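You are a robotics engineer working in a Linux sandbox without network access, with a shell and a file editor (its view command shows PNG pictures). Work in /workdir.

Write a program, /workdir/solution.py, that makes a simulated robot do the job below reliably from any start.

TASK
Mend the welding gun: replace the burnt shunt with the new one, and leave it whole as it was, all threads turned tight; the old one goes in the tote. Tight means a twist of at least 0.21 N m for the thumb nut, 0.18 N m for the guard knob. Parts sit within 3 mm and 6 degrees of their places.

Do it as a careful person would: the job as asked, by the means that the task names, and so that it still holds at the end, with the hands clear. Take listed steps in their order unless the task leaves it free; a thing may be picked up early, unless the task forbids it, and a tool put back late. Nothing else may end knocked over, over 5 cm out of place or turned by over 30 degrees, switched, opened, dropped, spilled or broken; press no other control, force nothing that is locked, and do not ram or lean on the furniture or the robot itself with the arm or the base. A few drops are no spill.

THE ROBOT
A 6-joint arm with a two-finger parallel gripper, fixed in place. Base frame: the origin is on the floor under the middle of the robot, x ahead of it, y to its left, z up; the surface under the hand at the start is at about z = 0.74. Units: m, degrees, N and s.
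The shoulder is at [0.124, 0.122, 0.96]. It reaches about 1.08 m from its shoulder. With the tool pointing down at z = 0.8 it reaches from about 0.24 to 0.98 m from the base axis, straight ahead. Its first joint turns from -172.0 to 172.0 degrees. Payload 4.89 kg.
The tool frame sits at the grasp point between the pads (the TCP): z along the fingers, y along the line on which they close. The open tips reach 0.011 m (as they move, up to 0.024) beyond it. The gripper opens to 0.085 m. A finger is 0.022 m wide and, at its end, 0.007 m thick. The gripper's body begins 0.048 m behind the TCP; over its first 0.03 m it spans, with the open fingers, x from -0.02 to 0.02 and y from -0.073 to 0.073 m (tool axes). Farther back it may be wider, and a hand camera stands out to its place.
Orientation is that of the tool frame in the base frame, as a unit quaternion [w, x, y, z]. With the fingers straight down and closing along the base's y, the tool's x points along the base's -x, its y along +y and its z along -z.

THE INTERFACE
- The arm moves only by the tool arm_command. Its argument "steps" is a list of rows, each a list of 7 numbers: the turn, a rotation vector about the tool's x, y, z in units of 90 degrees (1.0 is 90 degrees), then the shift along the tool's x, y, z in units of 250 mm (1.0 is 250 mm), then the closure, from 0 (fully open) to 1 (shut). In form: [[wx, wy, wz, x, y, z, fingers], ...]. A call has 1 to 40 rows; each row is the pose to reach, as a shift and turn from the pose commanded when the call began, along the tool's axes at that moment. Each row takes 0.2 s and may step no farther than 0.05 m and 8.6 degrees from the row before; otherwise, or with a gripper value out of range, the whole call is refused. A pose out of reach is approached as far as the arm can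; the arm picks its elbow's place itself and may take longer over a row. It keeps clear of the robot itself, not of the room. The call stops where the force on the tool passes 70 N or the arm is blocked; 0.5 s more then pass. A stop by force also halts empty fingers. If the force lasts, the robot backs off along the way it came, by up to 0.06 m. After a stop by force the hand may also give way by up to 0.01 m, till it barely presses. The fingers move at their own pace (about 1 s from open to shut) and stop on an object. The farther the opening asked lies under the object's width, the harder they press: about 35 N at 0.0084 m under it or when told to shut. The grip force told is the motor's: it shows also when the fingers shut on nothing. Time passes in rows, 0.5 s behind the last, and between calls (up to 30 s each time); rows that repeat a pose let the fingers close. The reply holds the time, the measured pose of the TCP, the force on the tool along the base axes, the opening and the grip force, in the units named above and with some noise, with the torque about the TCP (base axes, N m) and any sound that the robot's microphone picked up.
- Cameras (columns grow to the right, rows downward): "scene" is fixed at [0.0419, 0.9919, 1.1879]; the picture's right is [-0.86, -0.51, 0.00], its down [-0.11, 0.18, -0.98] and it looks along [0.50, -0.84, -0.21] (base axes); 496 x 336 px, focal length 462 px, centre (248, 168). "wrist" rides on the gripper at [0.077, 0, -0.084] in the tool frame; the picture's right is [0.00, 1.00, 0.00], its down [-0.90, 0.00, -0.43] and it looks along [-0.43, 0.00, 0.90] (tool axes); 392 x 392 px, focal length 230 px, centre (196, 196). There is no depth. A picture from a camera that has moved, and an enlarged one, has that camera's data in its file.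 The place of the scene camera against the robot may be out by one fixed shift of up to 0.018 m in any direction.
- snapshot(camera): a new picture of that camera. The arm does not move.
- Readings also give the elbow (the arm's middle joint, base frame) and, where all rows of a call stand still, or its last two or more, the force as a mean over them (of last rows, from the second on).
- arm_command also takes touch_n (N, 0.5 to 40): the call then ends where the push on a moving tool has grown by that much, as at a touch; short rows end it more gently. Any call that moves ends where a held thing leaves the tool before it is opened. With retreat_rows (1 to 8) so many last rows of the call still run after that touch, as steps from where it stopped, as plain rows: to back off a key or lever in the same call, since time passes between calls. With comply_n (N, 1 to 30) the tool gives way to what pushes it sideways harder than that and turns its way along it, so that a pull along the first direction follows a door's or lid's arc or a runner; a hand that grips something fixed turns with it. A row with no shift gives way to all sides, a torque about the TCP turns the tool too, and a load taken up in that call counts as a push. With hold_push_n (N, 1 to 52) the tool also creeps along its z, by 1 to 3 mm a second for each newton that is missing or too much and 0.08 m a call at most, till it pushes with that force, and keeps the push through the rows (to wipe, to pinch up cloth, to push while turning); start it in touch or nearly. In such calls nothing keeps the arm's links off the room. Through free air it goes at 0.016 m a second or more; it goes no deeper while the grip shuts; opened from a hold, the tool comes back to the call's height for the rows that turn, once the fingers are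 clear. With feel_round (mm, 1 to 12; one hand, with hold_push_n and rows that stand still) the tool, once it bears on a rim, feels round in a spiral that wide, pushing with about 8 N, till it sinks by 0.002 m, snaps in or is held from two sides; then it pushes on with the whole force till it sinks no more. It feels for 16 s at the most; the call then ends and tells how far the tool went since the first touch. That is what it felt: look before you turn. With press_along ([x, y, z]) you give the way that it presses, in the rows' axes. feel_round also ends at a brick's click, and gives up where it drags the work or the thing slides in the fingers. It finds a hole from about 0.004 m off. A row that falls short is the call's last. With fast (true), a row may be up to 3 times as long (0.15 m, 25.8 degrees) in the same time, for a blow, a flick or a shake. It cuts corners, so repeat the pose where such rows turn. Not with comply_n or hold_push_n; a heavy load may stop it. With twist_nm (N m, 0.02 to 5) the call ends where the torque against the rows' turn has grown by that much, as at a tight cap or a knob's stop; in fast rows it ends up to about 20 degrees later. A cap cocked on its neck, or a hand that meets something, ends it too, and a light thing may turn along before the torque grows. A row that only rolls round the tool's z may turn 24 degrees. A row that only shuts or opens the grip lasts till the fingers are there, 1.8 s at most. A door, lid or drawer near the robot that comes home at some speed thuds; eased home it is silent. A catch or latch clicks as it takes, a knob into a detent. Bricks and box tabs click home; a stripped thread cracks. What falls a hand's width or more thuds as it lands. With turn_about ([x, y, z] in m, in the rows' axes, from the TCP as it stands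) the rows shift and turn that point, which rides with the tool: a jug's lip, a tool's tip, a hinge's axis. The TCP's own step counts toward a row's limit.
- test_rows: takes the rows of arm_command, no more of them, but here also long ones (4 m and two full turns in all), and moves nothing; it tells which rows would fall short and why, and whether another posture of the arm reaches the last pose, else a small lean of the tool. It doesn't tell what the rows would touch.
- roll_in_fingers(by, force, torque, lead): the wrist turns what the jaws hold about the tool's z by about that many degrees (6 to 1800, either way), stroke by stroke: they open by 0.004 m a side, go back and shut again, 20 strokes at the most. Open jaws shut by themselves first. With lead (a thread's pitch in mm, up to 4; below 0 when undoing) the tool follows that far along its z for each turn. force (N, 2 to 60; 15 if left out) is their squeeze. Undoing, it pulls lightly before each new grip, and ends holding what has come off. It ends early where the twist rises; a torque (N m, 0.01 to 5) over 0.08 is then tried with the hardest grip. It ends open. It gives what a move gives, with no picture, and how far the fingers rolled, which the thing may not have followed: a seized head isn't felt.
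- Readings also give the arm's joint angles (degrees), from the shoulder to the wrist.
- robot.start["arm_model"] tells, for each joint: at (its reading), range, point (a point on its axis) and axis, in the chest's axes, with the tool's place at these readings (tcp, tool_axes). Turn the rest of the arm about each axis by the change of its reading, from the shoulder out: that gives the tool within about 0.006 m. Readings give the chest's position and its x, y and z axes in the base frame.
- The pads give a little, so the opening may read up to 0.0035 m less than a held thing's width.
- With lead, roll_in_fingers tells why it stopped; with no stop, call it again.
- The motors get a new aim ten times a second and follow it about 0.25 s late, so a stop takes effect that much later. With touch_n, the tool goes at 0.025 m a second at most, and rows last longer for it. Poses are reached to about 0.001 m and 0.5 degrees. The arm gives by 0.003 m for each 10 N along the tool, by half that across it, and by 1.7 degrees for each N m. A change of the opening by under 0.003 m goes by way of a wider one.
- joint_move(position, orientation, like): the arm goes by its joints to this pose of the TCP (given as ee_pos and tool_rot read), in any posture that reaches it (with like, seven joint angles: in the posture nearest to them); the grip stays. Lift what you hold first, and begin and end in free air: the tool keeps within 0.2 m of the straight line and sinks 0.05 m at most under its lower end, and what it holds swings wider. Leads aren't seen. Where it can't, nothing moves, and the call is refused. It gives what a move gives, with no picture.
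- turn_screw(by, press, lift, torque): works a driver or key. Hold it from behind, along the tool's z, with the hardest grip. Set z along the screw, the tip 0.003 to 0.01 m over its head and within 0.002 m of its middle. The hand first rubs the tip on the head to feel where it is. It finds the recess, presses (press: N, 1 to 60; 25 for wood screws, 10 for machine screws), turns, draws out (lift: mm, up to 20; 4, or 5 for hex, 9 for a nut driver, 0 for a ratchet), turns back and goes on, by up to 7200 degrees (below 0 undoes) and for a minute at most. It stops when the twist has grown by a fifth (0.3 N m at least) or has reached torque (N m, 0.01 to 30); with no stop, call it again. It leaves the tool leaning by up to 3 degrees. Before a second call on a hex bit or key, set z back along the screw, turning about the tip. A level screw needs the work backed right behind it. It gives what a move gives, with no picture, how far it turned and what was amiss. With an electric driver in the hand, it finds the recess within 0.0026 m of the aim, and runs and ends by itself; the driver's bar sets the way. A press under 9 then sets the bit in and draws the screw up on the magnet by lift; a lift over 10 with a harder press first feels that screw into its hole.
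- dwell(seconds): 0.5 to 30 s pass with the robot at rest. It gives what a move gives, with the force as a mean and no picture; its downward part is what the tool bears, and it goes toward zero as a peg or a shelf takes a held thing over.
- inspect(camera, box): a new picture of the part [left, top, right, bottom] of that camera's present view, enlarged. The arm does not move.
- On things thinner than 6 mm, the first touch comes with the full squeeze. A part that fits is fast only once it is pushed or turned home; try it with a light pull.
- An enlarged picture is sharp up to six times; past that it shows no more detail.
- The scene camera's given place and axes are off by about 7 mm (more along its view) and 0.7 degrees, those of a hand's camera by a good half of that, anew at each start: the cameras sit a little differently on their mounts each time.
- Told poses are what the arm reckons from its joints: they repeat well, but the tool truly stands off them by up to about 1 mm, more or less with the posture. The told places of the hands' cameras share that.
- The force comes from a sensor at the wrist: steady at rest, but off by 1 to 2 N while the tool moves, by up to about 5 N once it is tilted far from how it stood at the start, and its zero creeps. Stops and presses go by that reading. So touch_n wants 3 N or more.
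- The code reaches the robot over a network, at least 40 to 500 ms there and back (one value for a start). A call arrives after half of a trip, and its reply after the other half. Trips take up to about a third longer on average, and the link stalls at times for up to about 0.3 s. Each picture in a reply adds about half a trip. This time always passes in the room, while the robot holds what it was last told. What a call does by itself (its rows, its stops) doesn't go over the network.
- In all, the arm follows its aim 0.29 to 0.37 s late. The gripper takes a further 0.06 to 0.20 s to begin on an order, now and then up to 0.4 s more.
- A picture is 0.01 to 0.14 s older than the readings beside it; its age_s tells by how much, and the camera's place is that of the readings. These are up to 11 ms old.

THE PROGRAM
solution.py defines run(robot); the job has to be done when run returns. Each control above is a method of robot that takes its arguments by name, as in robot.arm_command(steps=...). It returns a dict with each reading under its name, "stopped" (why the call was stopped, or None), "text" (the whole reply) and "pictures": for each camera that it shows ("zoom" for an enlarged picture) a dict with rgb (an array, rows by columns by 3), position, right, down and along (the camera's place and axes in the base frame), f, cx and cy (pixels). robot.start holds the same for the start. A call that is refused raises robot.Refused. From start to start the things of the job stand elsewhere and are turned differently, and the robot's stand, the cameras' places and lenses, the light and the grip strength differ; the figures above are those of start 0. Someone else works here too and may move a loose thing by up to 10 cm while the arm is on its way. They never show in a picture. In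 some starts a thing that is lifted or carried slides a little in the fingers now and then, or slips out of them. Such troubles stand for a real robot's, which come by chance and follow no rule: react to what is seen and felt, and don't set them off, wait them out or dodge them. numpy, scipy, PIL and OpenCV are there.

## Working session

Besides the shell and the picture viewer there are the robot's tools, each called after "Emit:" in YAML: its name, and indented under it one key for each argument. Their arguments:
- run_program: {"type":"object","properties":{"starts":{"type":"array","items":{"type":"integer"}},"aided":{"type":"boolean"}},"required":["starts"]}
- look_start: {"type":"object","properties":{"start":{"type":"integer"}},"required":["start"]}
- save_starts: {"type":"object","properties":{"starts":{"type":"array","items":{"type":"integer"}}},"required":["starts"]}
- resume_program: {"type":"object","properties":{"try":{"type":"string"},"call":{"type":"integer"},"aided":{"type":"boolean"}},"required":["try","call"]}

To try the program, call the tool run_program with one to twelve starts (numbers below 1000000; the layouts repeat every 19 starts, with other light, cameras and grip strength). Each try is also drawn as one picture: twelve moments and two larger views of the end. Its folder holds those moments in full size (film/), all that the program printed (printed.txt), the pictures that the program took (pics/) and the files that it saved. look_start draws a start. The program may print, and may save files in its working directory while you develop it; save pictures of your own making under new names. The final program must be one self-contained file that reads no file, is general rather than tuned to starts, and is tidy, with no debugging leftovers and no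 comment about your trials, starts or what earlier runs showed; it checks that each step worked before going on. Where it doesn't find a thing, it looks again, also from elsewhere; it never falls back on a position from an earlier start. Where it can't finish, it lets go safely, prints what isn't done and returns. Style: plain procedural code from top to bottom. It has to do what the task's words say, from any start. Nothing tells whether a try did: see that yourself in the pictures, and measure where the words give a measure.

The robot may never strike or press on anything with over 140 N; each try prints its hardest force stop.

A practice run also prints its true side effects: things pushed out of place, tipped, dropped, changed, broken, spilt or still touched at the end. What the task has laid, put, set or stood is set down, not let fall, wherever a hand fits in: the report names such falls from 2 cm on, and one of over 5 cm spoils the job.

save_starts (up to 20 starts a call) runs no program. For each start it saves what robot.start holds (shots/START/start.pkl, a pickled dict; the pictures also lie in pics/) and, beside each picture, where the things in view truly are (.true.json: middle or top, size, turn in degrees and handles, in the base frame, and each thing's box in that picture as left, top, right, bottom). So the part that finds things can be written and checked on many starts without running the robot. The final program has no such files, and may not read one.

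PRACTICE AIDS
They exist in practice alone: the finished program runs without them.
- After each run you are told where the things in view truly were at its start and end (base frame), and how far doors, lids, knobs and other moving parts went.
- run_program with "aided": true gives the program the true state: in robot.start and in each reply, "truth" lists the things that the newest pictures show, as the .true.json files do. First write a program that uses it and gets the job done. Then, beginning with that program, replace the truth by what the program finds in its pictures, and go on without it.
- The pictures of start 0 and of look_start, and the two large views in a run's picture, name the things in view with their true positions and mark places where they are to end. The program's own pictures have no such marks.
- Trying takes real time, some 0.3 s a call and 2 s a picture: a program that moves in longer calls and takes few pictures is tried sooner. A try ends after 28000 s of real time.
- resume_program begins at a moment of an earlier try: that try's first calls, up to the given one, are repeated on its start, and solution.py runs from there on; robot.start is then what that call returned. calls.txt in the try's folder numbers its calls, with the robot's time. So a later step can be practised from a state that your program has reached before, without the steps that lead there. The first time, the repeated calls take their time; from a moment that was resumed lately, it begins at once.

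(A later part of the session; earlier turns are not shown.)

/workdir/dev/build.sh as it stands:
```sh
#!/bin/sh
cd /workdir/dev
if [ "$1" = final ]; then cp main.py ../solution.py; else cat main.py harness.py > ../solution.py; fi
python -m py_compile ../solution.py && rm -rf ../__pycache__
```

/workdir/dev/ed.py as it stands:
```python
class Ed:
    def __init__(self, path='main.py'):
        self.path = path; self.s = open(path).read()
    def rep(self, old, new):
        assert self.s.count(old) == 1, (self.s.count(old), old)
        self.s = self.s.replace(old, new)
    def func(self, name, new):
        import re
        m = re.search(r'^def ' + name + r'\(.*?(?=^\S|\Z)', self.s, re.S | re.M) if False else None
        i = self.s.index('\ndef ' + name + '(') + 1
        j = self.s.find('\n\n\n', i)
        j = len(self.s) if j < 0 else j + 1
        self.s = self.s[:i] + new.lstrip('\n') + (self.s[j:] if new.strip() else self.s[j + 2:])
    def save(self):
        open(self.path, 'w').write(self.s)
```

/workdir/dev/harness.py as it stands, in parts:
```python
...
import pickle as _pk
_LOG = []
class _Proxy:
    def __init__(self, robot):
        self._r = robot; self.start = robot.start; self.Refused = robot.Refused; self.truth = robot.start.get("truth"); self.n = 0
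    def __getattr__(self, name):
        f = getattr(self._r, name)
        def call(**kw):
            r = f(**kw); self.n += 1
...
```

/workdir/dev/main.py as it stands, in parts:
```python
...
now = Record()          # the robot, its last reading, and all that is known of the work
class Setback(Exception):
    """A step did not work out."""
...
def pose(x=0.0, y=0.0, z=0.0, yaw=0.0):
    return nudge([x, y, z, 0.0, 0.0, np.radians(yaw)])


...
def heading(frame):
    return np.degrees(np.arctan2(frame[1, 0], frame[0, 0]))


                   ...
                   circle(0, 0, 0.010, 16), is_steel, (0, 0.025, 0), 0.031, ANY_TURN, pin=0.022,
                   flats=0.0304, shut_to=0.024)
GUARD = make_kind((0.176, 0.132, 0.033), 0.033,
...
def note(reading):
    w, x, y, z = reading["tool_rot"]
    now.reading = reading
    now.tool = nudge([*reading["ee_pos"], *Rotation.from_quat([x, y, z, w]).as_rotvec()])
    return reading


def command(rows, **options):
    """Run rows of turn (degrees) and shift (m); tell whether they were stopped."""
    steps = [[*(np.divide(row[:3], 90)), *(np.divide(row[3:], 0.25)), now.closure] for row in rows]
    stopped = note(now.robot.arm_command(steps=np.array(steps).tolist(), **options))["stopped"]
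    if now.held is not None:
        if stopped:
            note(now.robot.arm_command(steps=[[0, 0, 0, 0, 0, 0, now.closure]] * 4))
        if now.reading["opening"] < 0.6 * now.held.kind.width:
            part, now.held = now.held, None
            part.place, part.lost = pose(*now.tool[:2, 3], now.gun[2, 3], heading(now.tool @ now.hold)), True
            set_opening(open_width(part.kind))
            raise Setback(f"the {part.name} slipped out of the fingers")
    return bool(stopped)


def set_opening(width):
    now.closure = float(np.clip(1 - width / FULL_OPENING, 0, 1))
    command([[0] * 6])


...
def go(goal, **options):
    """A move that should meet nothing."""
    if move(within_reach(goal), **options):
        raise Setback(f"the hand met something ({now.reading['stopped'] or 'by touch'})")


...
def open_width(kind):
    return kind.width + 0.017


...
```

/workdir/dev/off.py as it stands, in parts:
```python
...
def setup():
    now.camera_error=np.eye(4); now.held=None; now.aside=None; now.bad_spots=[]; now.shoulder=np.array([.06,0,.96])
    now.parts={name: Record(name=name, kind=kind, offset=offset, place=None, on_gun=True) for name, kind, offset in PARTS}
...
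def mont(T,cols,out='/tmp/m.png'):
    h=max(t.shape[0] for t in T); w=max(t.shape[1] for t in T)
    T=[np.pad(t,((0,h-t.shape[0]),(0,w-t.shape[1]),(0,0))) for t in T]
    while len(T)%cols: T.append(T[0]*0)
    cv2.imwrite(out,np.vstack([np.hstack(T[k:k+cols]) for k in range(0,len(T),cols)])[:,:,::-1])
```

```bash
cd /workdir/dev; cp main.py main_v1.py; python - <<'E'
from ed import Ed
e=Ed()
e.func("command", '''def command(rows, **options):
    """Run rows of turn (degrees) and shift (m); tell whether they were stopped."""
    steps = [[*(np.divide(row[:3], 90)), *(np.divide(row[3:], 0.25)), now.closure] for row in rows]
    stopped = note(now.robot.arm_command(steps=np.array(steps).tolist(), **options))["stopped"]
    if now.held is not None:
        if stopped:
            note(now.robot.arm_command(steps=[[0, 0, 0, 0, 0, 0, now.closure]] * 4))
        if now.reading["opening"] < now.held.kind.width - 0.006:
            part, now.held = now.held, None
            part.place, part.lost = pose(*now.tool[:2, 3], now.gun[2, 3], heading(now.tool @ now.hold)), True
            set_opening(open_width(part.kind))
            command([[0, 0, 0, 0, 0, -0.003]] * 3)
            raise Setback(f"the {part.name} slipped out of the fingers")
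    return bool(stopped)
''')
e.rep('''f"the hand met something ({now.reading['stopped'] or 'by touch'})"''','"the hand met something on its way"')
e.rep("flats=0.0304","flats=0.0301")
e.save()
s=open('harness.py').read()
s=s.replace('''_LOG = []
''','''_LOG = []
import builtins as _bi
_F = open("log.txt", "w")
def print(*a):
    _bi.print(*a, file=_F, flush=True)
    if not str(a[0]).startswith(("   ", "Done")): _bi.print(*a)
''')
open('harness.py','w').write(s)
E
./build.sh; grep -n "0.043\|o0.04[0-4]" ../runs/028_start0/printed.txt | cut -c1-150 | head -12; grep -o "o0.03[0-9]*\|o0.05[0-9]*" ../runs/028_start0/printed.txt | sort | uniq -c
```

```text
25:   #25 t574 arm_1  p[0.6101, 0.0001, 0.8474] h90.0 tl0.4 j7 76.0 F[-0.28, -0.27, 1.17] Tz0.0 o0.0441 
26:   #26 t578 arm_19 {'touch_n': 15} p[0.6103, -0.0003, 0.8785] h90.0 tl0.5 j7 76.0 F[0.0, -0.47, -3.99] Tz-0.02 o0.0441 
27:   #27 t580 arm_4  p[0.6101, 0.0001, 0.9277] h90.0 tl0.5 j7 76.0 F[-0.46, -0.46, -3.15] Tz-0.03 o0.0441 
28:   #28 t584 arm_15  p[0.6631, -0.3928, 0.9252] h-174.8 tl0.3 j7 -49.1 F[0.2, -0.54, -3.39] Tz-0.01 o0.0441 
29:   #29 t589 arm_20 {'touch_n': 8} p[0.6642, -0.3923, 0.8376] h-174.3 tl0.3 j7 -49.5 F[-0.16, -0.48, -3.05] Tz0.01 o0.0441 
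31:   #31 t591 arm_7 {'touch_n': 8} p[0.6634, -0.3926, 0.8158] h-174.3 tl0.3 j7 -49.5 F[-0.13, -0.24, -2.88] Tz0.01 o0.0441 
32:   #32 t596 arm_24 {'touch_n': 4} p[0.6635, -0.3926, 0.7816] h-174.4 tl0.3 j7 -49.3 F[0.0, -0.9, -1.9] Tz-0.01 o0.0441 stopped in row 20: TOUCH
33:   #33 t597 arm_4  p[0.6636, -0.3925, 0.7816] h-174.3 tl0.4 j7 -49.3 F[-0.13, -0.71, -2.05] Tz0.0 o0.0441 
44:   #43 t621 arm_1  p[0.739, 0.239, 0.7768] h-156.0 tl0.3 j7 -15.2 F[-0.26, -0.15, 0.96] Tz0.02 o0.0441 
45:   #44 t623 arm_6  p[0.738, 0.2391, 0.9267] h-156.0 tl0.3 j7 -15.2 F[-0.65, -0.08, -3.07] Tz-0.01 o0.0441 
46:   #45 t625 arm_4  p[0.6815, 0.2393, 0.9272] h-156.0 tl0.3 j7 -14.4 F[-0.51, -0.31, -3.66] Tz0.0 o0.0441 
47:   #46 t629 arm_17  p[0.6092, 0.0013, 0.9266] h89.9 tl0.3 j7 76.2 F[-0.11, -0.47, -3.51] Tz0.0 o0.0441 
      3 o0.03
      2 o0.0303
      2 o0.0309
     16 o0.0321
      7 o0.0333
     16 o0.0501
     12 o0.0504
      7 o0.0561
```

Emit:
run_program:
  starts: [4,15,18,7]
  aided: true

```text
start 4: the program ran to its end; ended at 1283 s after 486 calls; force stops 0; side effects: none; picture: runs/029_start4/film.png
truly, at the start (base frame, m): new shunt middle [0.522, 0.317, 0.761], turned 86.0 degrees; shunt guard middle [0.61, 0.1, 0.844], turned -90.0 degrees; guard knob middle [0.61, 0.048, 0.872], turned -90.0 degrees; burnt shunt middle [0.61, 0.1, 0.831], turned -90.0 degrees; tote top [0.679, -0.278, 0.744], turned -98.0 degrees
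truly, at the end (base frame, m): new shunt middle [0.61, 0.1, 0.831], turned -90.0 degrees; shunt guard middle [0.61, 0.1, 0.844], turned -90.0 degrees; guard knob middle [0.61, 0.048, 0.872], turned -136.0 degrees; burnt shunt middle [0.677, -0.277, 0.765], turned -8.0 degrees; tote top [0.679, -0.278, 0.744], turned -98.0 degrees; leaflet middle [0.936, 0.156, 0.873], turned -90.0 degrees

start 15: the program ran to its end; ended at 814 s after 393 calls; force stops 0; side effects: none; picture: runs/029_start15/film.png
truly, at the start (base frame, m): new shunt middle [0.599, 0.297, 0.761], turned 105.0 degrees; shunt guard middle [0.559, 0.559, 0.844], turned 135.0 degrees; guard knob middle [0.522, 0.595, 0.872], turned 135.0 degrees; burnt shunt middle [0.559, 0.559, 0.831], turned 135.0 degrees; tote top [0.296, 0.749, 0.744], turned 137.0 degrees; leaflet middle [0.274, 0.338, 0.873], turned 134.0 degrees
truly, at the end (base frame, m): new shunt middle [0.558, 0.559, 0.831], turned -45.0 degrees; pressure washer middle [0.901, 0.106, 0.755], turned 34.0 degrees; pressure washer middle [0.513, 0.512, 0.821], turned 118.0 degrees; shunt guard middle [0.877, 0.256, 0.756], turned 135.0 degrees; thumb nut middle [0.396, 0.822, 0.749], turned 117.0 degrees; thumb nut middle [0.835, 0.439, 0.749], turned 117.0 degrees; guard knob middle [0.793, 0.367, 0.751], turned 135.0 degrees; burnt shunt middle [0.296, 0.747, 0.765], turned -133.0 degrees; tote top [0.296, 0.749, 0.744], turned 137.0 degrees; tote middle [0.296, 0.749, 0.757], turned 137.0 degrees
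Trying again: the front washer slipped out of the fingers.
Trying again: the front washer slipped out of the fingers.
Trying again: the front washer is nowhere to be seen.
Trying again: the front washer is nowhere to be seen.
Stopped: the front washer is nowhere to be seen. Not done: fit the front washer; fit the rear nut; fit the front nut; fit the guard; fit the knob.

start 18: the program ran to its end; ended at 1254 s after 487 calls; force stops 0; side effects: none; picture: runs/029_start18/film.png
truly, at the start (base frame, m): new shunt middle [0.694, 0.418, 0.761], turned 116.0 degrees; shunt guard middle [0.76, 0.05, 0.844], turned -90.0 degrees; guard knob middle [0.76, -0.002, 0.872], turned -90.0 degrees; burnt shunt middle [0.76, 0.05, 0.831], turned -90.0 degrees; tote top [0.951, -0.19, 0.744], turned -105.0 degrees
truly, at the end (base frame, m): new shunt middle [0.761, 0.05, 0.831], turned 89.0 degrees; shunt guard middle [0.76, 0.05, 0.844], turned -90.0 degrees; guard knob middle [0.76, -0.002, 0.872], turned -134.0 degrees; burnt shunt middle [0.948, -0.191, 0.765], turned -15.0 degrees; tote top [0.951, -0.19, 0.744], turned -105.0 degrees; leaflet middle [1.034, 0.194, 0.873], turned -92.0 degrees; tote middle [0.951, -0.19, 0.757], turned -105.0 degrees

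start 7: the program ran to its end; ended at 166 s after 65 calls; force stops 0; side effects: none; picture: runs/029_start7/film.png
truly, at the start (base frame, m): new shunt middle [0.301, 0.771, 0.761], turned 26.0 degrees; pressure washer middle [0.491, 0.492, 0.821], turned -45.0 degrees; pressure washer middle [0.583, 0.584, 0.821], turned -45.0 degrees; shunt guard middle [0.537, 0.538, 0.844], turned -45.0 degrees; guard knob middle [0.574, 0.501, 0.872], turned -45.0 degrees; burnt shunt middle [0.537, 0.538, 0.831], turned -45.0 degrees
truly, at the end (base frame, m): new shunt middle [0.301, 0.771, 0.761], turned 26.0 degrees; pressure washer middle [0.491, 0.492, 0.821], turned -45.0 degrees; pressure washer middle [0.583, 0.584, 0.821], turned -45.0 degrees; shunt guard middle [0.537, 0.538, 0.844], turned -45.0 degrees; guard knob middle [0.574, 0.501, 0.872], turned -45.0 degrees; burnt shunt middle [0.537, 0.538, 0.831], turned -45.0 degrees
Trying again: the gun is nowhere to be seen.
Trying again: the gun is nowhere to be seen.
Trying again: the gun is nowhere to be seen.
Trying again: the gun is nowhere to be seen.
Stopped: the gun is nowhere to be seen. Not done: find the gun, the tote and the new shunt; take off the knob; take off the guard; take off the front nut; take off the rear nut; take off the front washer; take off the rear washer; lay the burnt shunt in the tote; fit the new shunt; fit the rear washer; fit the front washer; fit the rear nut; fit the front nut; fit the guard; fit the knob.
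```

```bash
cd /workdir; head -30 runs/029_start7/log.txt | cut -c1-220; echo; grep -n -B14 -A3 "slipped" runs/029_start15/log.txt | cut -c1-240
```

```text
   #2 t3 arm_13  p[0.5096, 0.5143, 1.0995] h-134.7 tl0.1 j7 -7.7 F[0.06, 0.97, -0.33] Tz0.01 o0.085 
   @0 guard NONE r0.300 free=False score0.55 sup0.77 vis1.00 merit1.32 next0.00 at[0.5338, 0.5387, 0.828] h45.8 tl0.0 err([-3.2, 0.7, 0.0], 0.8, 0)
   #4 t8 arm_13  p[0.5922, 0.0873, 1.1003] h-171.6 tl0.3 j7 -13.4 F[0.26, -0.06, -0.17] Tz0.0 o0.085 
   @1 guard NONE no candidates
   #6 t12 arm_10  p[0.4708, 0.3733, 1.1011] h-141.9 tl0.2 j7 -9.9 F[0.0, 1.12, -0.45] Tz-0.01 o0.085 
   @2 guard NONE r0.300 free=False score0.53 sup0.84 vis0.90 merit1.44 next0.00 at[0.5328, 0.5404, 0.828] h45.5 tl0.0 err([-4.2, 2.4, 0.0], 0.5, 0)
   #8 t17 arm_17  p[0.5589, -0.22, 1.1004] h158.7 tl0.3 j7 -16.8 F[0.16, -0.11, -0.16] Tz0.01 o0.085 
   @3 guard NONE no candidates
   #10 t23 arm_24  p[0.2228, 0.5595, 1.0997] h-111.8 tl0.2 j7 -7.8 F[-0.17, 1.31, -0.07] Tz0.0 o0.085 
   @4 guard NONE no candidates
   #12 t31 arm_29  p[0.3733, -0.4702, 1.1011] h128.6 tl0.1 j7 -18.6 F[0.48, 0.05, -0.07] Tz0.02 o0.085 
   @5 guard NONE no candidates
Trying again: the gun is nowhere to be seen.
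   #15 t38 arm_27  p[0.5119, 0.5128, 1.1019] h-135.1 tl0.2 j7 -7.6 F[0.02, 0.93, -0.13] Tz0.02 o0.085 
   @6 guard NONE r0.300 free=False score0.54 sup0.77 vis1.00 merit1.31 next0.00 at[0.5339, 0.5386, 0.828] h45.4 tl0.0 err([-3.1, 0.6, 0.0], 0.4, 0)
   #17 t45 arm_27  p[0.3757, -0.4708, 1.101] h128.6 tl0.5 j7 -18.6 F[0.08, -0.13, -0.16] Tz0.01 o0.085 
   @7 guard NONE no candidates
   #19 t49 arm_10  p[0.5589, -0.22, 1.1] h158.1 tl0.3 j7 -16.2 F[0.63, 1.09, -0.41] Tz0.0 o0.085 
   @8 guard NONE no candidates
   #21 t54 arm_18  p[0.0889, -0.5955, 1.1023] h98.9 tl0.2 j7 -19.2 F[-0.34, 0.08, 0.04] Tz0.01 o0.085 
   @9 guard NONE no candidates
   #23 t61 arm_24  p[0.5977, 0.0847, 1.098] h-172.0 tl0.3 j7 -13.3 F[0.54, 0.97, -0.19] Tz0.02 o0.085 
   @10 guard NONE no candidates
   #25 t66 arm_29  p[0.0903, -0.3148, 1.1007] h114.0 tl0.0 j7 -43.6 F[0.2, 0.6, -0.4] Tz0.01 o0.085 out of reach, approached as far as the arm can: row 17 (row 17: the arm would meet the robot's body; short by 0.01 m and
   @11 guard NONE no candidates
Trying again: the gun is nowhere to be seen.
   #28 t73 arm_26  p[0.5114, 0.5126, 1.1001] h-134.9 tl0.3 j7 -7.7 F[0.45, 1.19, 0.09] Tz0.01 o0.085 
   @12 guard NONE r0.300 free=False score0.55 sup0.78 vis1.00 merit1.33 next0.00 at[0.5344, 0.5388, 0.828] h45.6 tl0.0 err([-2.6, 0.8, 0.0], 0.6, 0)
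   #30 t81 arm_31  p[0.1639, -0.5769, 1.1001] h106.0 tl0.1 j7 -19.0 F[0.07, -0.12, 0.15] Tz0.0 o0.085 
   @13 guard NONE no candidates

297-   @21 rear washer OK r0.006 free=True score0.89 sup0.92 vis1.00 merit1.81 next0.00 at[0.5128, 0.5126, 0.816] h-135.0 tl0.5 err([-0.2, 0.6, 0.0], 17.0, 0)
298-Done: fit the rear washer.
299-   #289 t660 arm_4  p[0.5124, 0.5129, 0.9141] h-135.0 tl0.5 j7 -7.8 F[0.19, 0.29, -0.5] Tz-0.01 o0.048 
300-   #290 t663 arm_13  p[0.8065, 0.2112, 0.9147] h-135.0 tl0.2 j7 -39.2 F[0.52, 0.47, -0.5] Tz0.0 o0.048 
301-   #291 t664 arm_5  p[0.7358, 0.142, 0.9142] h-135.1 tl0.3 j7 -44.3 F[0.27, -0.11, -0.49] Tz0.0 o0.048 
302-   #292 t671 arm_29 {'touch_n': 8} p[0.7363, 0.142, 0.7818] h-135.0 tl0.3 j7 -44.3 F[0.54, -0.18, -0.42] Tz-0.01 o0.048 
303-   @22 front washer OK r0.012 free=False score0.93 sup0.99 vis1.00 merit1.92 next0.73 at[0.7358, 0.1414, 0.7399] h-135.0 tl0.0 err([0.8, 0.4, -0.1], 17.0, 0)
304-   #294 t672 arm_3  p[0.7359, 0.1415, 0.782] h-135.0 tl0.5 j7 -44.5 F[0.54, 0.11, -0.41] Tz0.01 o0.048 
305-   #295 t675 arm_11 {'touch_n': 4} p[0.7359, 0.1415, 0.7654] h-135.0 tl0.3 j7 -44.4 F[0.29, 0.07, -0.03] Tz0.0 o0.048 
306-   #296 t677 arm_1  p[0.7359, 0.1415, 0.7655] h-134.9 tl0.3 j7 -44.4 F[0.24, 0.11, 0.26] Tz0.0 o0.0296 
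307-   #297 t680 arm_6  p[0.7358, 0.1413, 0.9145] h-135.0 tl0.5 j7 -44.4 F[0.46, 0.54, -0.11] Tz-0.01 o0.0237 heard: thud | stopped in row 6: the held thing left the tool; the commanded pose is now the measured one
308-   #298 t681 arm_4  p[0.7358, 0.1413, 0.9145] h-135.0 tl0.5 j7 -44.4 F[0.84, 0.49, -0.31] Tz-0.01 o0.0237 
309-   #299 t682 arm_1  p[0.7358, 0.1413, 0.9145] h-135.0 tl0.5 j7 -44.4 F[0.7, 0.31, -0.29] Tz-0.02 o0.0484 
310-   #300 t684 arm_3  p[0.7357, 0.1413, 0.9177] h-135.0 tl0.5 j7 -44.4 F[0.08, 0.33, -1.2] Tz-0.01 o0.0484 
311:Trying again: the front washer slipped out of the fingers.
312-   #301 t685 arm_3  p[0.7358, 0.1413, 0.9505] h-135.0 tl0.5 j7 -44.4 F[-0.2, 0.45, -0.74] Tz0.0 o0.0484 
313-   #302 t687 arm_5  p[0.8065, 0.2123, 0.9487] h-135.0 tl0.4 j7 -39.0 F[0.43, 0.44, -0.4] Tz-0.01 o0.0484 
314-   #303 t688 arm_3  p[0.8064, 0.2121, 0.9508] h-135.0 tl0.3 j7 -39.1 F[-0.36, 0.23, -0.88] Tz-0.02 o0.0484 
315-   @23 front washer OK r0.252 free=False score0.92 sup0.89 vis1.00 merit1.81 next0.99 at[0.8722, 0.1206, 0.7399] h-135.0 tl0.0 err([0.2, 0.6, -0.1], -85.0, 0)
316-   #305 t690 arm_6  p[0.8851, 0.1328, 0.9498] h-105.1 tl0.3 j7 -75.1 F[0.4, 0.28, -0.3] Tz0.0 o0.0484 
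317-   #306 t698 arm_36 {'touch_n': 8} p[0.8728, 0.121, 0.7827] h-105.1 tl0.3 j7 -75.9 F[0.82, 0.3, -0.22] Tz-0.01 o0.0484 
318-   @24 front washer OK r0.012 free=False score0.92 sup0.96 vis1.00 merit1.89 next0.81 at[0.8722, 0.1206, 0.7399] h-135.0 tl0.0 err([0.2, 0.6, -0.1], -85.0, 0)
319-   #308 t699 arm_3  p[0.8719, 0.1201, 0.7827] h-104.5 tl0.2 j7 -76.3 F[0.28, -0.16, -0.36] Tz0.0 o0.0484 
320-   #309 t702 arm_11 {'touch_n': 4} p[0.8722, 0.1206, 0.7648] h-105.1 tl0.5 j7 -75.8 F[0.27, -0.47, 0.13] Tz0.01 o0.0484 
321-   #310 t704 arm_1  p[0.8722, 0.1206, 0.7649] h-105.1 tl0.5 j7 -75.8 F[0.29, -0.36, 0.22] Tz0.0 o0.0296 
322-   #311 t706 arm_6  p[0.8729, 0.1205, 0.9147] h-105.1 tl0.3 j7 -75.8 F[-0.26, -0.1, -0.19] Tz-0.03 o0.0237 stopped in row 6: the held thing left the tool; the commanded pose is now the measured one
323-   #312 t708 arm_4  p[0.8729, 0.1205, 0.9146] h-105.1 tl0.3 j7 -75.8 F[0.42, -0.06, -0.17] Tz-0.02 o0.0237 
324-   #313 t709 arm_1  p[0.8729, 0.1205, 0.9146] h-105.1 tl0.3 j7 -75.8 F[0.35, 0.04, -0.13] Tz-0.02 o0.0484 
325-   #314 t710 arm_3  p[0.8728, 0.1205, 0.9176] h-105.1 tl0.3 j7 -75.8 F[0.6, -0.03, -0.74] Tz0.0 o0.0484 
326:Trying again: the front washer slipped out of the fingers.
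327-   #315 t712 arm_3  p[0.8728, 0.1206, 0.9498] h-105.1 tl0.3 j7 -75.8 F[-0.28, 0.07, -0.5] Tz-0.01 o0.0484 
328-   #316 t714 arm_6  p[0.8852, 0.1332, 0.9493] h-134.8 tl0.1 j7 -45.3 F[0.17, 0.32, -0.69] Tz-0.02 o0.0484 
329-   #317 t715 arm_3  p[0.8861, 0.1333, 0.9502] h-135.3 tl0.1 j7 -44.8 F[0.43, 0.43, -0.87] Tz-0.01 o0.0484 
```

View /workdir/runs/029_start7/film.png

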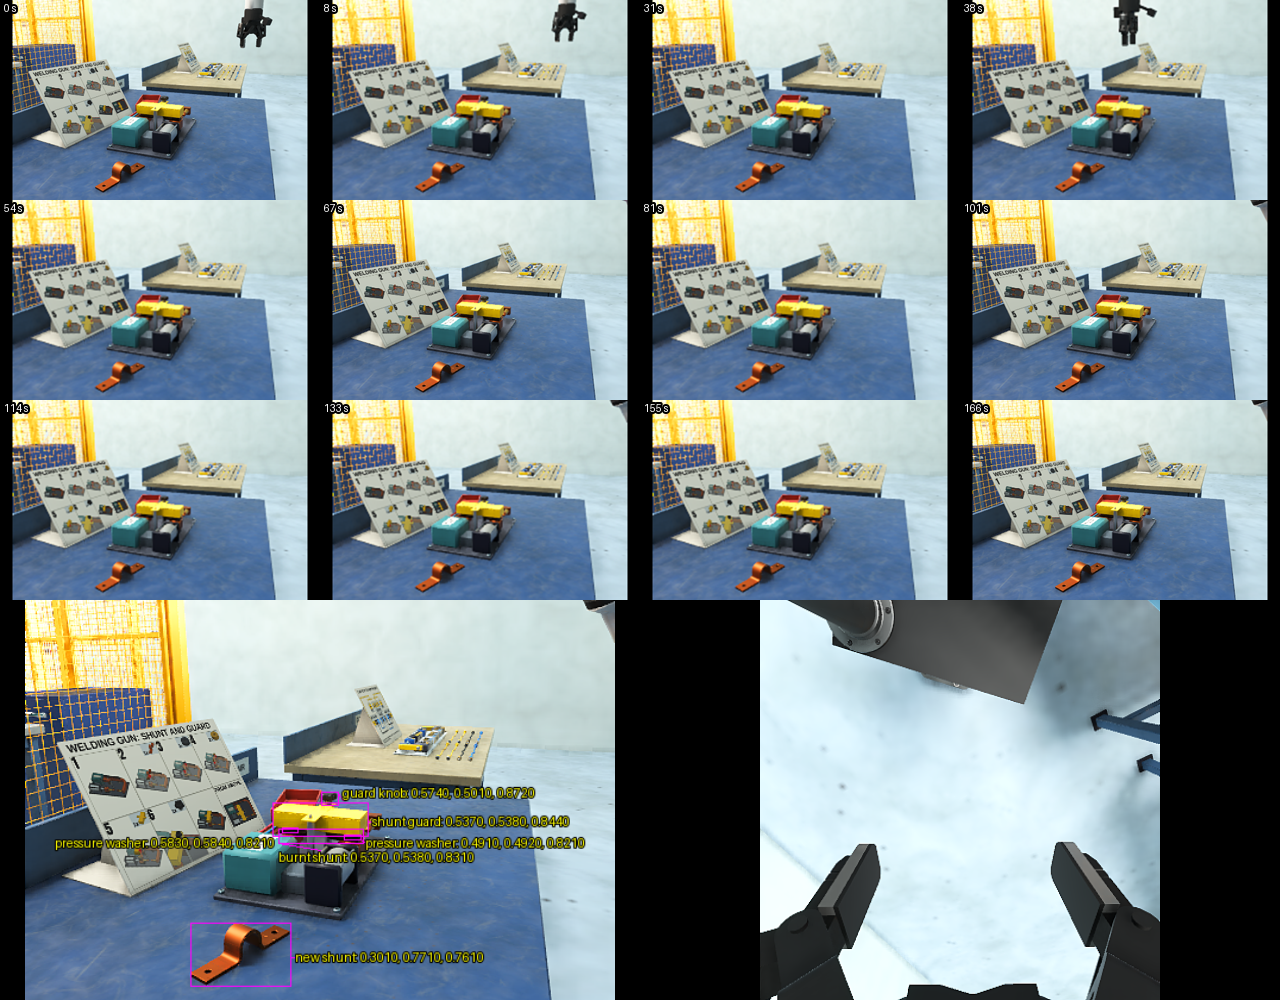

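```bash
cd /workdir; cat dev/show.py; cat dev/off.py; sed -n 330,352p runs/029_start15/log.txt | cut -c1-220; grep -h "CAL\|guard OK r0.300" runs/029*/log.txt | cut -c1-200; ls runs/029_start7/pics | head -5
```

```text
# show.py run cols scale idx...
import sys
from off import *
setup(); run=glob.glob(f'/workdir/runs/{sys.argv[1]}*')[0]; L=pickle.load(open(run+'/log.pkl','rb')); T=[]
idx=[]
for a in sys.argv[4:]:
    idx+= list(range(int(a.split('-')[0]),min(len(L),int(a.split('-')[1])+1))) if '-' in a else [int(a)]
sc=float(sys.argv[3])
for i in idx:
    e=L[i]; now.camera_error=e['error']; v=hand_view(e['pic'],e['tool'],e['opening']); v.seen[:]=1
    im=draw(v,getattr(M,e['fits'][0][0]),e['fits'][0][1],sc) if e['fits'] else draw(v,sc=sc)
    im=im.copy(); cv2.putText(im,f"@{i} #{e['n']}",(3,12),0,0.45,(0,255,0)); T.append(im)
mont(T,int(sys.argv[2]))
# offline helpers
import main as M, numpy as np, cv2, pickle, glob
from main import *
def setup():
    now.camera_error=np.eye(4); now.held=None; now.aside=None; now.bad_spots=[]; now.shoulder=np.array([.06,0,.96])
    now.parts={name: Record(name=name, kind=kind, offset=offset, place=None, on_gun=True) for name, kind, offset in PARTS}
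def T4(p,R):
    T=np.eye(4); T[:3,:3]=R; T[:3,3]=p; return T
def draw(view,kind=None,place=None,sc=1):
    im=view.image.copy(); im[view.seen<0.5]=im[view.seen<0.5]*0.7+[0,60,0]
    im=cv2.resize(np.clip(im,0,255).astype('u1'),None,fx=sc,fy=sc)
    if place is not None:
        xy, outward, wall = kind.edges[:, :2], kind.edges[:, 2:4], kind.edges[:, 4]
        facing = ((apply(inv(place), view.camera[:3, 3])[:2] - xy) * outward).sum(1) > 0
        for x,y in (project(view,apply(place,np.column_stack([xy, kind.top - wall * facing])))+.5)*sc: 
            if 0<=x<im.shape[1] and 0<=y<im.shape[0]: im[int(y),int(x)]=(255,0,255)
    return im
def mont(T,cols,out='/tmp/m.png'):
    h=max(t.shape[0] for t in T); w=max(t.shape[1] for t in T)
    T=[np.pad(t,((0,h-t.shape[0]),(0,w-t.shape[1]),(0,0))) for t in T]
    while len(T)%cols: T.append(T[0]*0)
    cv2.imwrite(out,np.vstack([np.hstack(T[k:k+cols]) for k in range(0,len(T),cols)])[:,:,::-1])
   @25 front washer NONE r0.252 free=False score0.69 sup0.44 vis1.00 merit1.14 next1.25 at[0.9004, 0.1047, 0.7399] h-105.1 tl0.0 err([-0.6, -1.3, 5.9], -49.1, 90)
   #319 t717 arm_5  p[0.8852, 0.1335, 1.0603] h-135.3 tl0.1 j7 -44.8 F[0.08, 0.18, 0.0] Tz0.0 o0.0484 
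   #320 t718 arm_3  p[0.8734, 0.1199, 1.0602] h-134.8 tl0.4 j7 -46.1 F[0.62, -0.01, -1.09] Tz-0.02 o0.0484 
   @26 front washer NONE r0.384 free=False score0.67 sup0.61 vis1.00 merit1.28 next1.22 at[0.9019, 0.1069, 0.7399] h-105.1 tl0.0 err([0.9, 0.9, 5.9], -49.1, 90)
   #322 t720 arm_4  p[0.9053, 0.0838, 1.0599] h-134.8 tl0.1 j7 -48.7 F[-0.08, 0.09, 0.22] Tz-0.01 o0.0484 
   #323 t721 arm_3  p[0.914, 0.085, 1.04] h-135.3 tl0.1 j7 -48.1 F[0.63, 0.42, -0.63] Tz-0.02 o0.0484 
   @27 front washer NONE r0.360 free=False score0.58 sup0.52 vis1.00 merit1.09 next1.09 at[0.7974, 0.3482, 0.7399] h-105.1 tl0.0 err([-103.6, 242.2, 5.9], -49.1, 90)
   #325 t724 arm_8  p[0.851, 0.311, 1.0398] h-134.8 tl0.1 j7 -32.8 F[0.46, 0.49, -0.88] Tz-0.01 o0.0484 
   #326 t725 arm_3  p[0.8518, 0.3119, 1.0398] h-134.8 tl0.1 j7 -32.7 F[0.57, -0.22, -0.67] Tz-0.01 o0.0484 
   @28 front washer NONE r0.360 free=False score0.62 sup0.47 vis1.00 merit1.09 next1.12 at[0.6021, 0.3453, 0.7399] h-105.1 tl0.0 err([-298.9, 239.3, 5.9], -49.1, 90)
   #328 t726 arm_3  p[0.8505, 0.3111, 1.0608] h-135.3 tl0.1 j7 -32.3 F[-0.18, -0.02, -0.39] Tz0.0 o0.0484 
   #329 t728 arm_5  p[0.7437, 0.2736, 1.0593] h-134.8 tl0.0 j7 -33.8 F[0.27, 0.01, -0.62] Tz-0.01 o0.0484 
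   #330 t730 arm_5  p[0.6612, 0.1912, 1.0603] h-134.8 tl0.0 j7 -39.8 F[0.24, -0.25, -1.03] Tz0.0 o0.0484 
   #331 t731 arm_3  p[0.6611, 0.1911, 1.0595] h-135.3 tl0.0 j7 -39.3 F[0.37, 0.26, -0.16] Tz-0.01 o0.0484 
   @29 front washer NONE r0.384 free=False score0.60 sup0.50 vis1.00 merit1.10 next1.21 at[0.7887, 0.3513, 0.7399] h-105.1 tl0.0 err([-112.3, 245.3, 5.9], -49.1, 90)
   #333 t733 arm_5  p[0.7432, 0.275, 1.06] h-135.3 tl0.1 j7 -33.2 F[0.41, 0.56, -0.09] Tz-0.02 o0.0484 
   #334 t736 arm_11  p[0.9107, -0.0074, 1.0606] h-134.8 tl0.2 j7 -54.8 F[-0.38, 0.21, 0.15] Tz-0.02 o0.0484 
   #335 t738 arm_5  p[0.9044, -0.0875, 1.0596] h-134.8 tl0.2 j7 -60.2 F[0.81, 0.13, -0.38] Tz0.01 o0.0484 
   #336 t739 arm_3  p[0.9053, -0.0876, 1.0597] h-135.3 tl0.4 j7 -59.6 F[0.5, 0.6, -0.45] Tz0.0 o0.0484 
   @30 front washer NONE r0.384 free=False score0.59 sup0.46 vis1.00 merit1.05 next1.04 at[0.903, 0.1044, 0.7399] h-105.1 tl0.0 err([2.0, -1.6, 5.9], -49.1, 90)
   #338 t741 arm_5  p[0.9086, 0.0116, 1.0603] h-135.3 tl0.5 j7 -52.9 F[0.54, 0.2, -0.28] Tz-0.01 o0.0484 
   #339 t743 arm_8  p[0.8786, 0.2248, 1.0605] h-134.8 tl0.1 j7 -38.9 F[0.12, 0.4, 0.15] Tz0.0 o0.0484 
   #340 t744 arm_3  p[0.8878, 0.2266, 1.0397] h-134.8 tl0.2 j7 -38.8 F[0.94, 0.45, -0.63] Tz-0.01 o0.0484 
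   @0 guard OK r0.300 free=False score0.84 sup0.74 vis1.00 merit1.58 next1.09 at[0.5577, 0.5627, 0.828] h44.8 tl0.0 err([-1.3, 3.7, 0.0], -0.2, 0)
   CAL [-0.9 -0.1 -7.5] [ 0.1  -0.33 -0.2 ] gun [0.5589 0.5587 0.7399] -135.0 ([-0.1, -0.3, -0.1], 0.0, 0)
   @0 guard OK r0.300 free=False score0.86 sup0.89 vis1.00 merit1.75 next1.11 at[0.7624, 0.0489, 0.828] h-0.1 tl0.0 err([2.4, -1.1, 0.0], -0.1, 0)
   CAL [-1.8 -1.2 -4.3] [0.21 0.29 0.04] gun [0.7598 0.0502 0.7399] -0.04 ([-0.2, 0.2, -0.1], -0.0, 0)
   @0 guard OK r0.300 free=False score0.82 sup0.74 vis1.00 merit1.56 next1.01 at[0.6069, 0.0983, 0.828] h-0.1 tl0.0 err([-3.1, -1.7, 0.0], -0.1, 0)
   CAL [-0.7  2.7 -6.1] [-0.17  0.28 -0.01] gun [0.6096 0.1001 0.7402] -0.04 ([-0.4, 0.1, 0.2], -0.0, 0)
000_scene.json
000_scene.png
000_wrist.json
000_wrist.png
001_scene.json
```

```bash
cd /workdir; for r in runs/029_start{4,15,18}; do echo == $r; grep -h "HOLD\|Done: take\|Done: lay\|heard\|roll0" $r/log.txt | cut -c1-230 | sed 's/{.*}//; s/stopped: the twist at the wrist rose to the torque asked for/TORQUE/' ; done | grep -v Done | cut -c1-200; python dev/show.py 029_start7 2 1.5 0 2 2>&1 | tail -1 || true
```

```text
== runs/029_start4
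   HOLD new shunt [-0.3 -0.4  1.1] [-0.6  0.7 -0.5]
   HOLD rear washer [-0.8 -0.1  0.1] [-0.2  0.5  0. ]
   HOLD front washer [-1.4 -0.1  0.7] [-0.5 -0.1  0.1]
   HOLD rear nut [ 0.7 -0.2 -0. ] [ 0.3  1.8 -0.1]
   #346 t873 roll0  p[0.6748, 0.1001, 0.852] h178.7 tl0.1 j7 -1.9 F[-0.25, 0.72, -0.4] Tz0.01 o0.0436 fingers rolled: 151.0 | strokes: 4 | stopped: the twist at the wrist rose 
   #349 t889 roll0  p[0.6746, 0.1001, 0.8519] h178.1 tl0.1 j7 -1.2 F[-0.21, 0.45, -0.1] Tz0.01 o0.0436 fingers rolled: 0.0 | strokes: 2 | stopped: the twist at the wrist rose t
   HOLD front nut [ 1.2 -0.2 -0.1] [-0.2  1.7 -0. ]
   #403 t1045 roll0  p[0.5448, 0.1, 0.8521] h-180.0 tl0.3 j7 -4.2 F[0.13, 0.41, 0.31] Tz0.02 o0.0428 fingers rolled: 151.0 | strokes: 4 | stopped: the twist at the wrist rose t
   #406 t1060 roll0  p[0.5446, 0.1, 0.852] h177.7 tl0.2 j7 -1.8 F[0.26, 0.53, 0.26] Tz0.01 o0.0436 fingers rolled: 0.0 | strokes: 2 | stopped: the twist at the wrist rose to th
   HOLD guard [ 0.2 -0.1  0.5] [-0.1  0.  -0. ]
   HOLD knob [-0.3 -0.2  0.7] [ 0.4 -0.4 -0. ]
   #475 t1254 roll0  p[0.6098, 0.0482, 0.8896] h120.7 tl0.2 j7 50.3 F[-0.29, 0.32, -0.28] Tz0.02 o0.0491 fingers rolled: 454.0 | strokes: 5 | stopped: the twist at the wrist ros
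   #478 t1271 roll0  p[0.6099, 0.0481, 0.8894] h150.8 tl0.3 j7 20.2 F[-0.43, 0.4, 0.1] Tz0.02 o0.0491 fingers rolled: 5.0 | strokes: 2 | stopped: the twist at the wrist rose to 
== runs/029_start15
   HOLD new shunt [-0.   0.2  0.2] [0.2 0.4 0.1]
   HOLD rear washer [-0.5  0.  -0.4] [ 0.6 -0.1 -0. ]
   #297 t680 arm_6  p[0.7358, 0.1413, 0.9145] h-135.0 tl0.5 j7 -44.4 F[0.46, 0.54, -0.11] Tz-0.01 o0.0237 heard: thud | stopped in row 6: the held thing left the tool; the commanded pose is now the me
== runs/029_start18
   HOLD new shunt [ 0.9 -0.3  0.2] [-0.8  1.3 -0.6]
   HOLD rear washer [-0.5 -0.   1.1] [-0.1  0.4 -0. ]
   HOLD front washer [-0.6 -0.   0.7] [ 0.1 -0.2 -0.1]
   HOLD rear nut [ 1.6  0.  -1.4] [-0.5  2.2 -0.1]
   #352 t865 roll0  p[0.8252, 0.0504, 0.8519] h179.2 tl0.2 j7 -5.5 F[0.41, 0.04, -1.06] Tz0.01 o0.0437 fingers rolled: 151.0 | strokes: 4 | stopped: the twist at the wrist rose
   #355 t880 roll0  p[0.8251, 0.0503, 0.852] h177.7 tl0.2 j7 -4.1 F[0.38, 0.37, -1.17] Tz0.02 o0.0428 fingers rolled: 0.0 | strokes: 2 | stopped: the twist at the wrist rose to
   HOLD front nut [ 0.3  0.  -0.3] [-0.5  1.4 -0.1]
   #407 t1026 roll0  p[0.6948, 0.0503, 0.8521] h176.4 tl0.1 j7 -4.0 F[0.62, 0.43, -1.29] Tz0.03 o0.0428 fingers rolled: 151.0 | strokes: 4 | stopped: the twist at the wrist ros
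   #410 t1042 roll0  p[0.6946, 0.0504, 0.852] h174.0 tl0.1 j7 -1.6 F[0.37, 0.2, -1.75] Tz0.01 o0.0437 fingers rolled: 0.0 | strokes: 2 | stopped: the twist at the wrist rose to
   HOLD guard [-0.5 -0.   0.2] [0.2 0.1 0.1]
   HOLD knob [-0.7 -0.   1. ] [-0.1  0.1 -0.1]
   #477 t1228 roll0  p[0.76, -0.0015, 0.8881] h113.7 tl0.4 j7 55.2 F[0.85, -0.13, -1.4] Tz0.01 o0.0493 fingers rolled: 457.0 | strokes: 5 | stopped: the twist at the wrist rose 
   #480 t1245 roll0  p[0.7601, -0.0017, 0.8888] h-174.6 tl0.4 j7 -16.5 F[1.05, -0.38, -1.29] Tz0.02 o0.0496 fingers rolled: 0.0 | strokes: 2 | stopped: the twist at the wrist ro
```

```bash
cd /workdir/dev; python - <<'E'
from off import *
setup()
T=[]
for run,idx in (('029_start15',[25,26,29,31]),('029_start7',[0]),('020_start0',[1,2,3,4])):
    L=pickle.load(open(f'/workdir/runs/{run}/log.pkl','rb'))
    for i in idx:
        T.append(np.asarray(L[i]['pic']['rgb']))
mont([cv2.resize(t,None,fx=1.25,fy=1.25,interpolation=cv2.INTER_CUBIC) for t in T],3)
E
```

```text
(no output)
```

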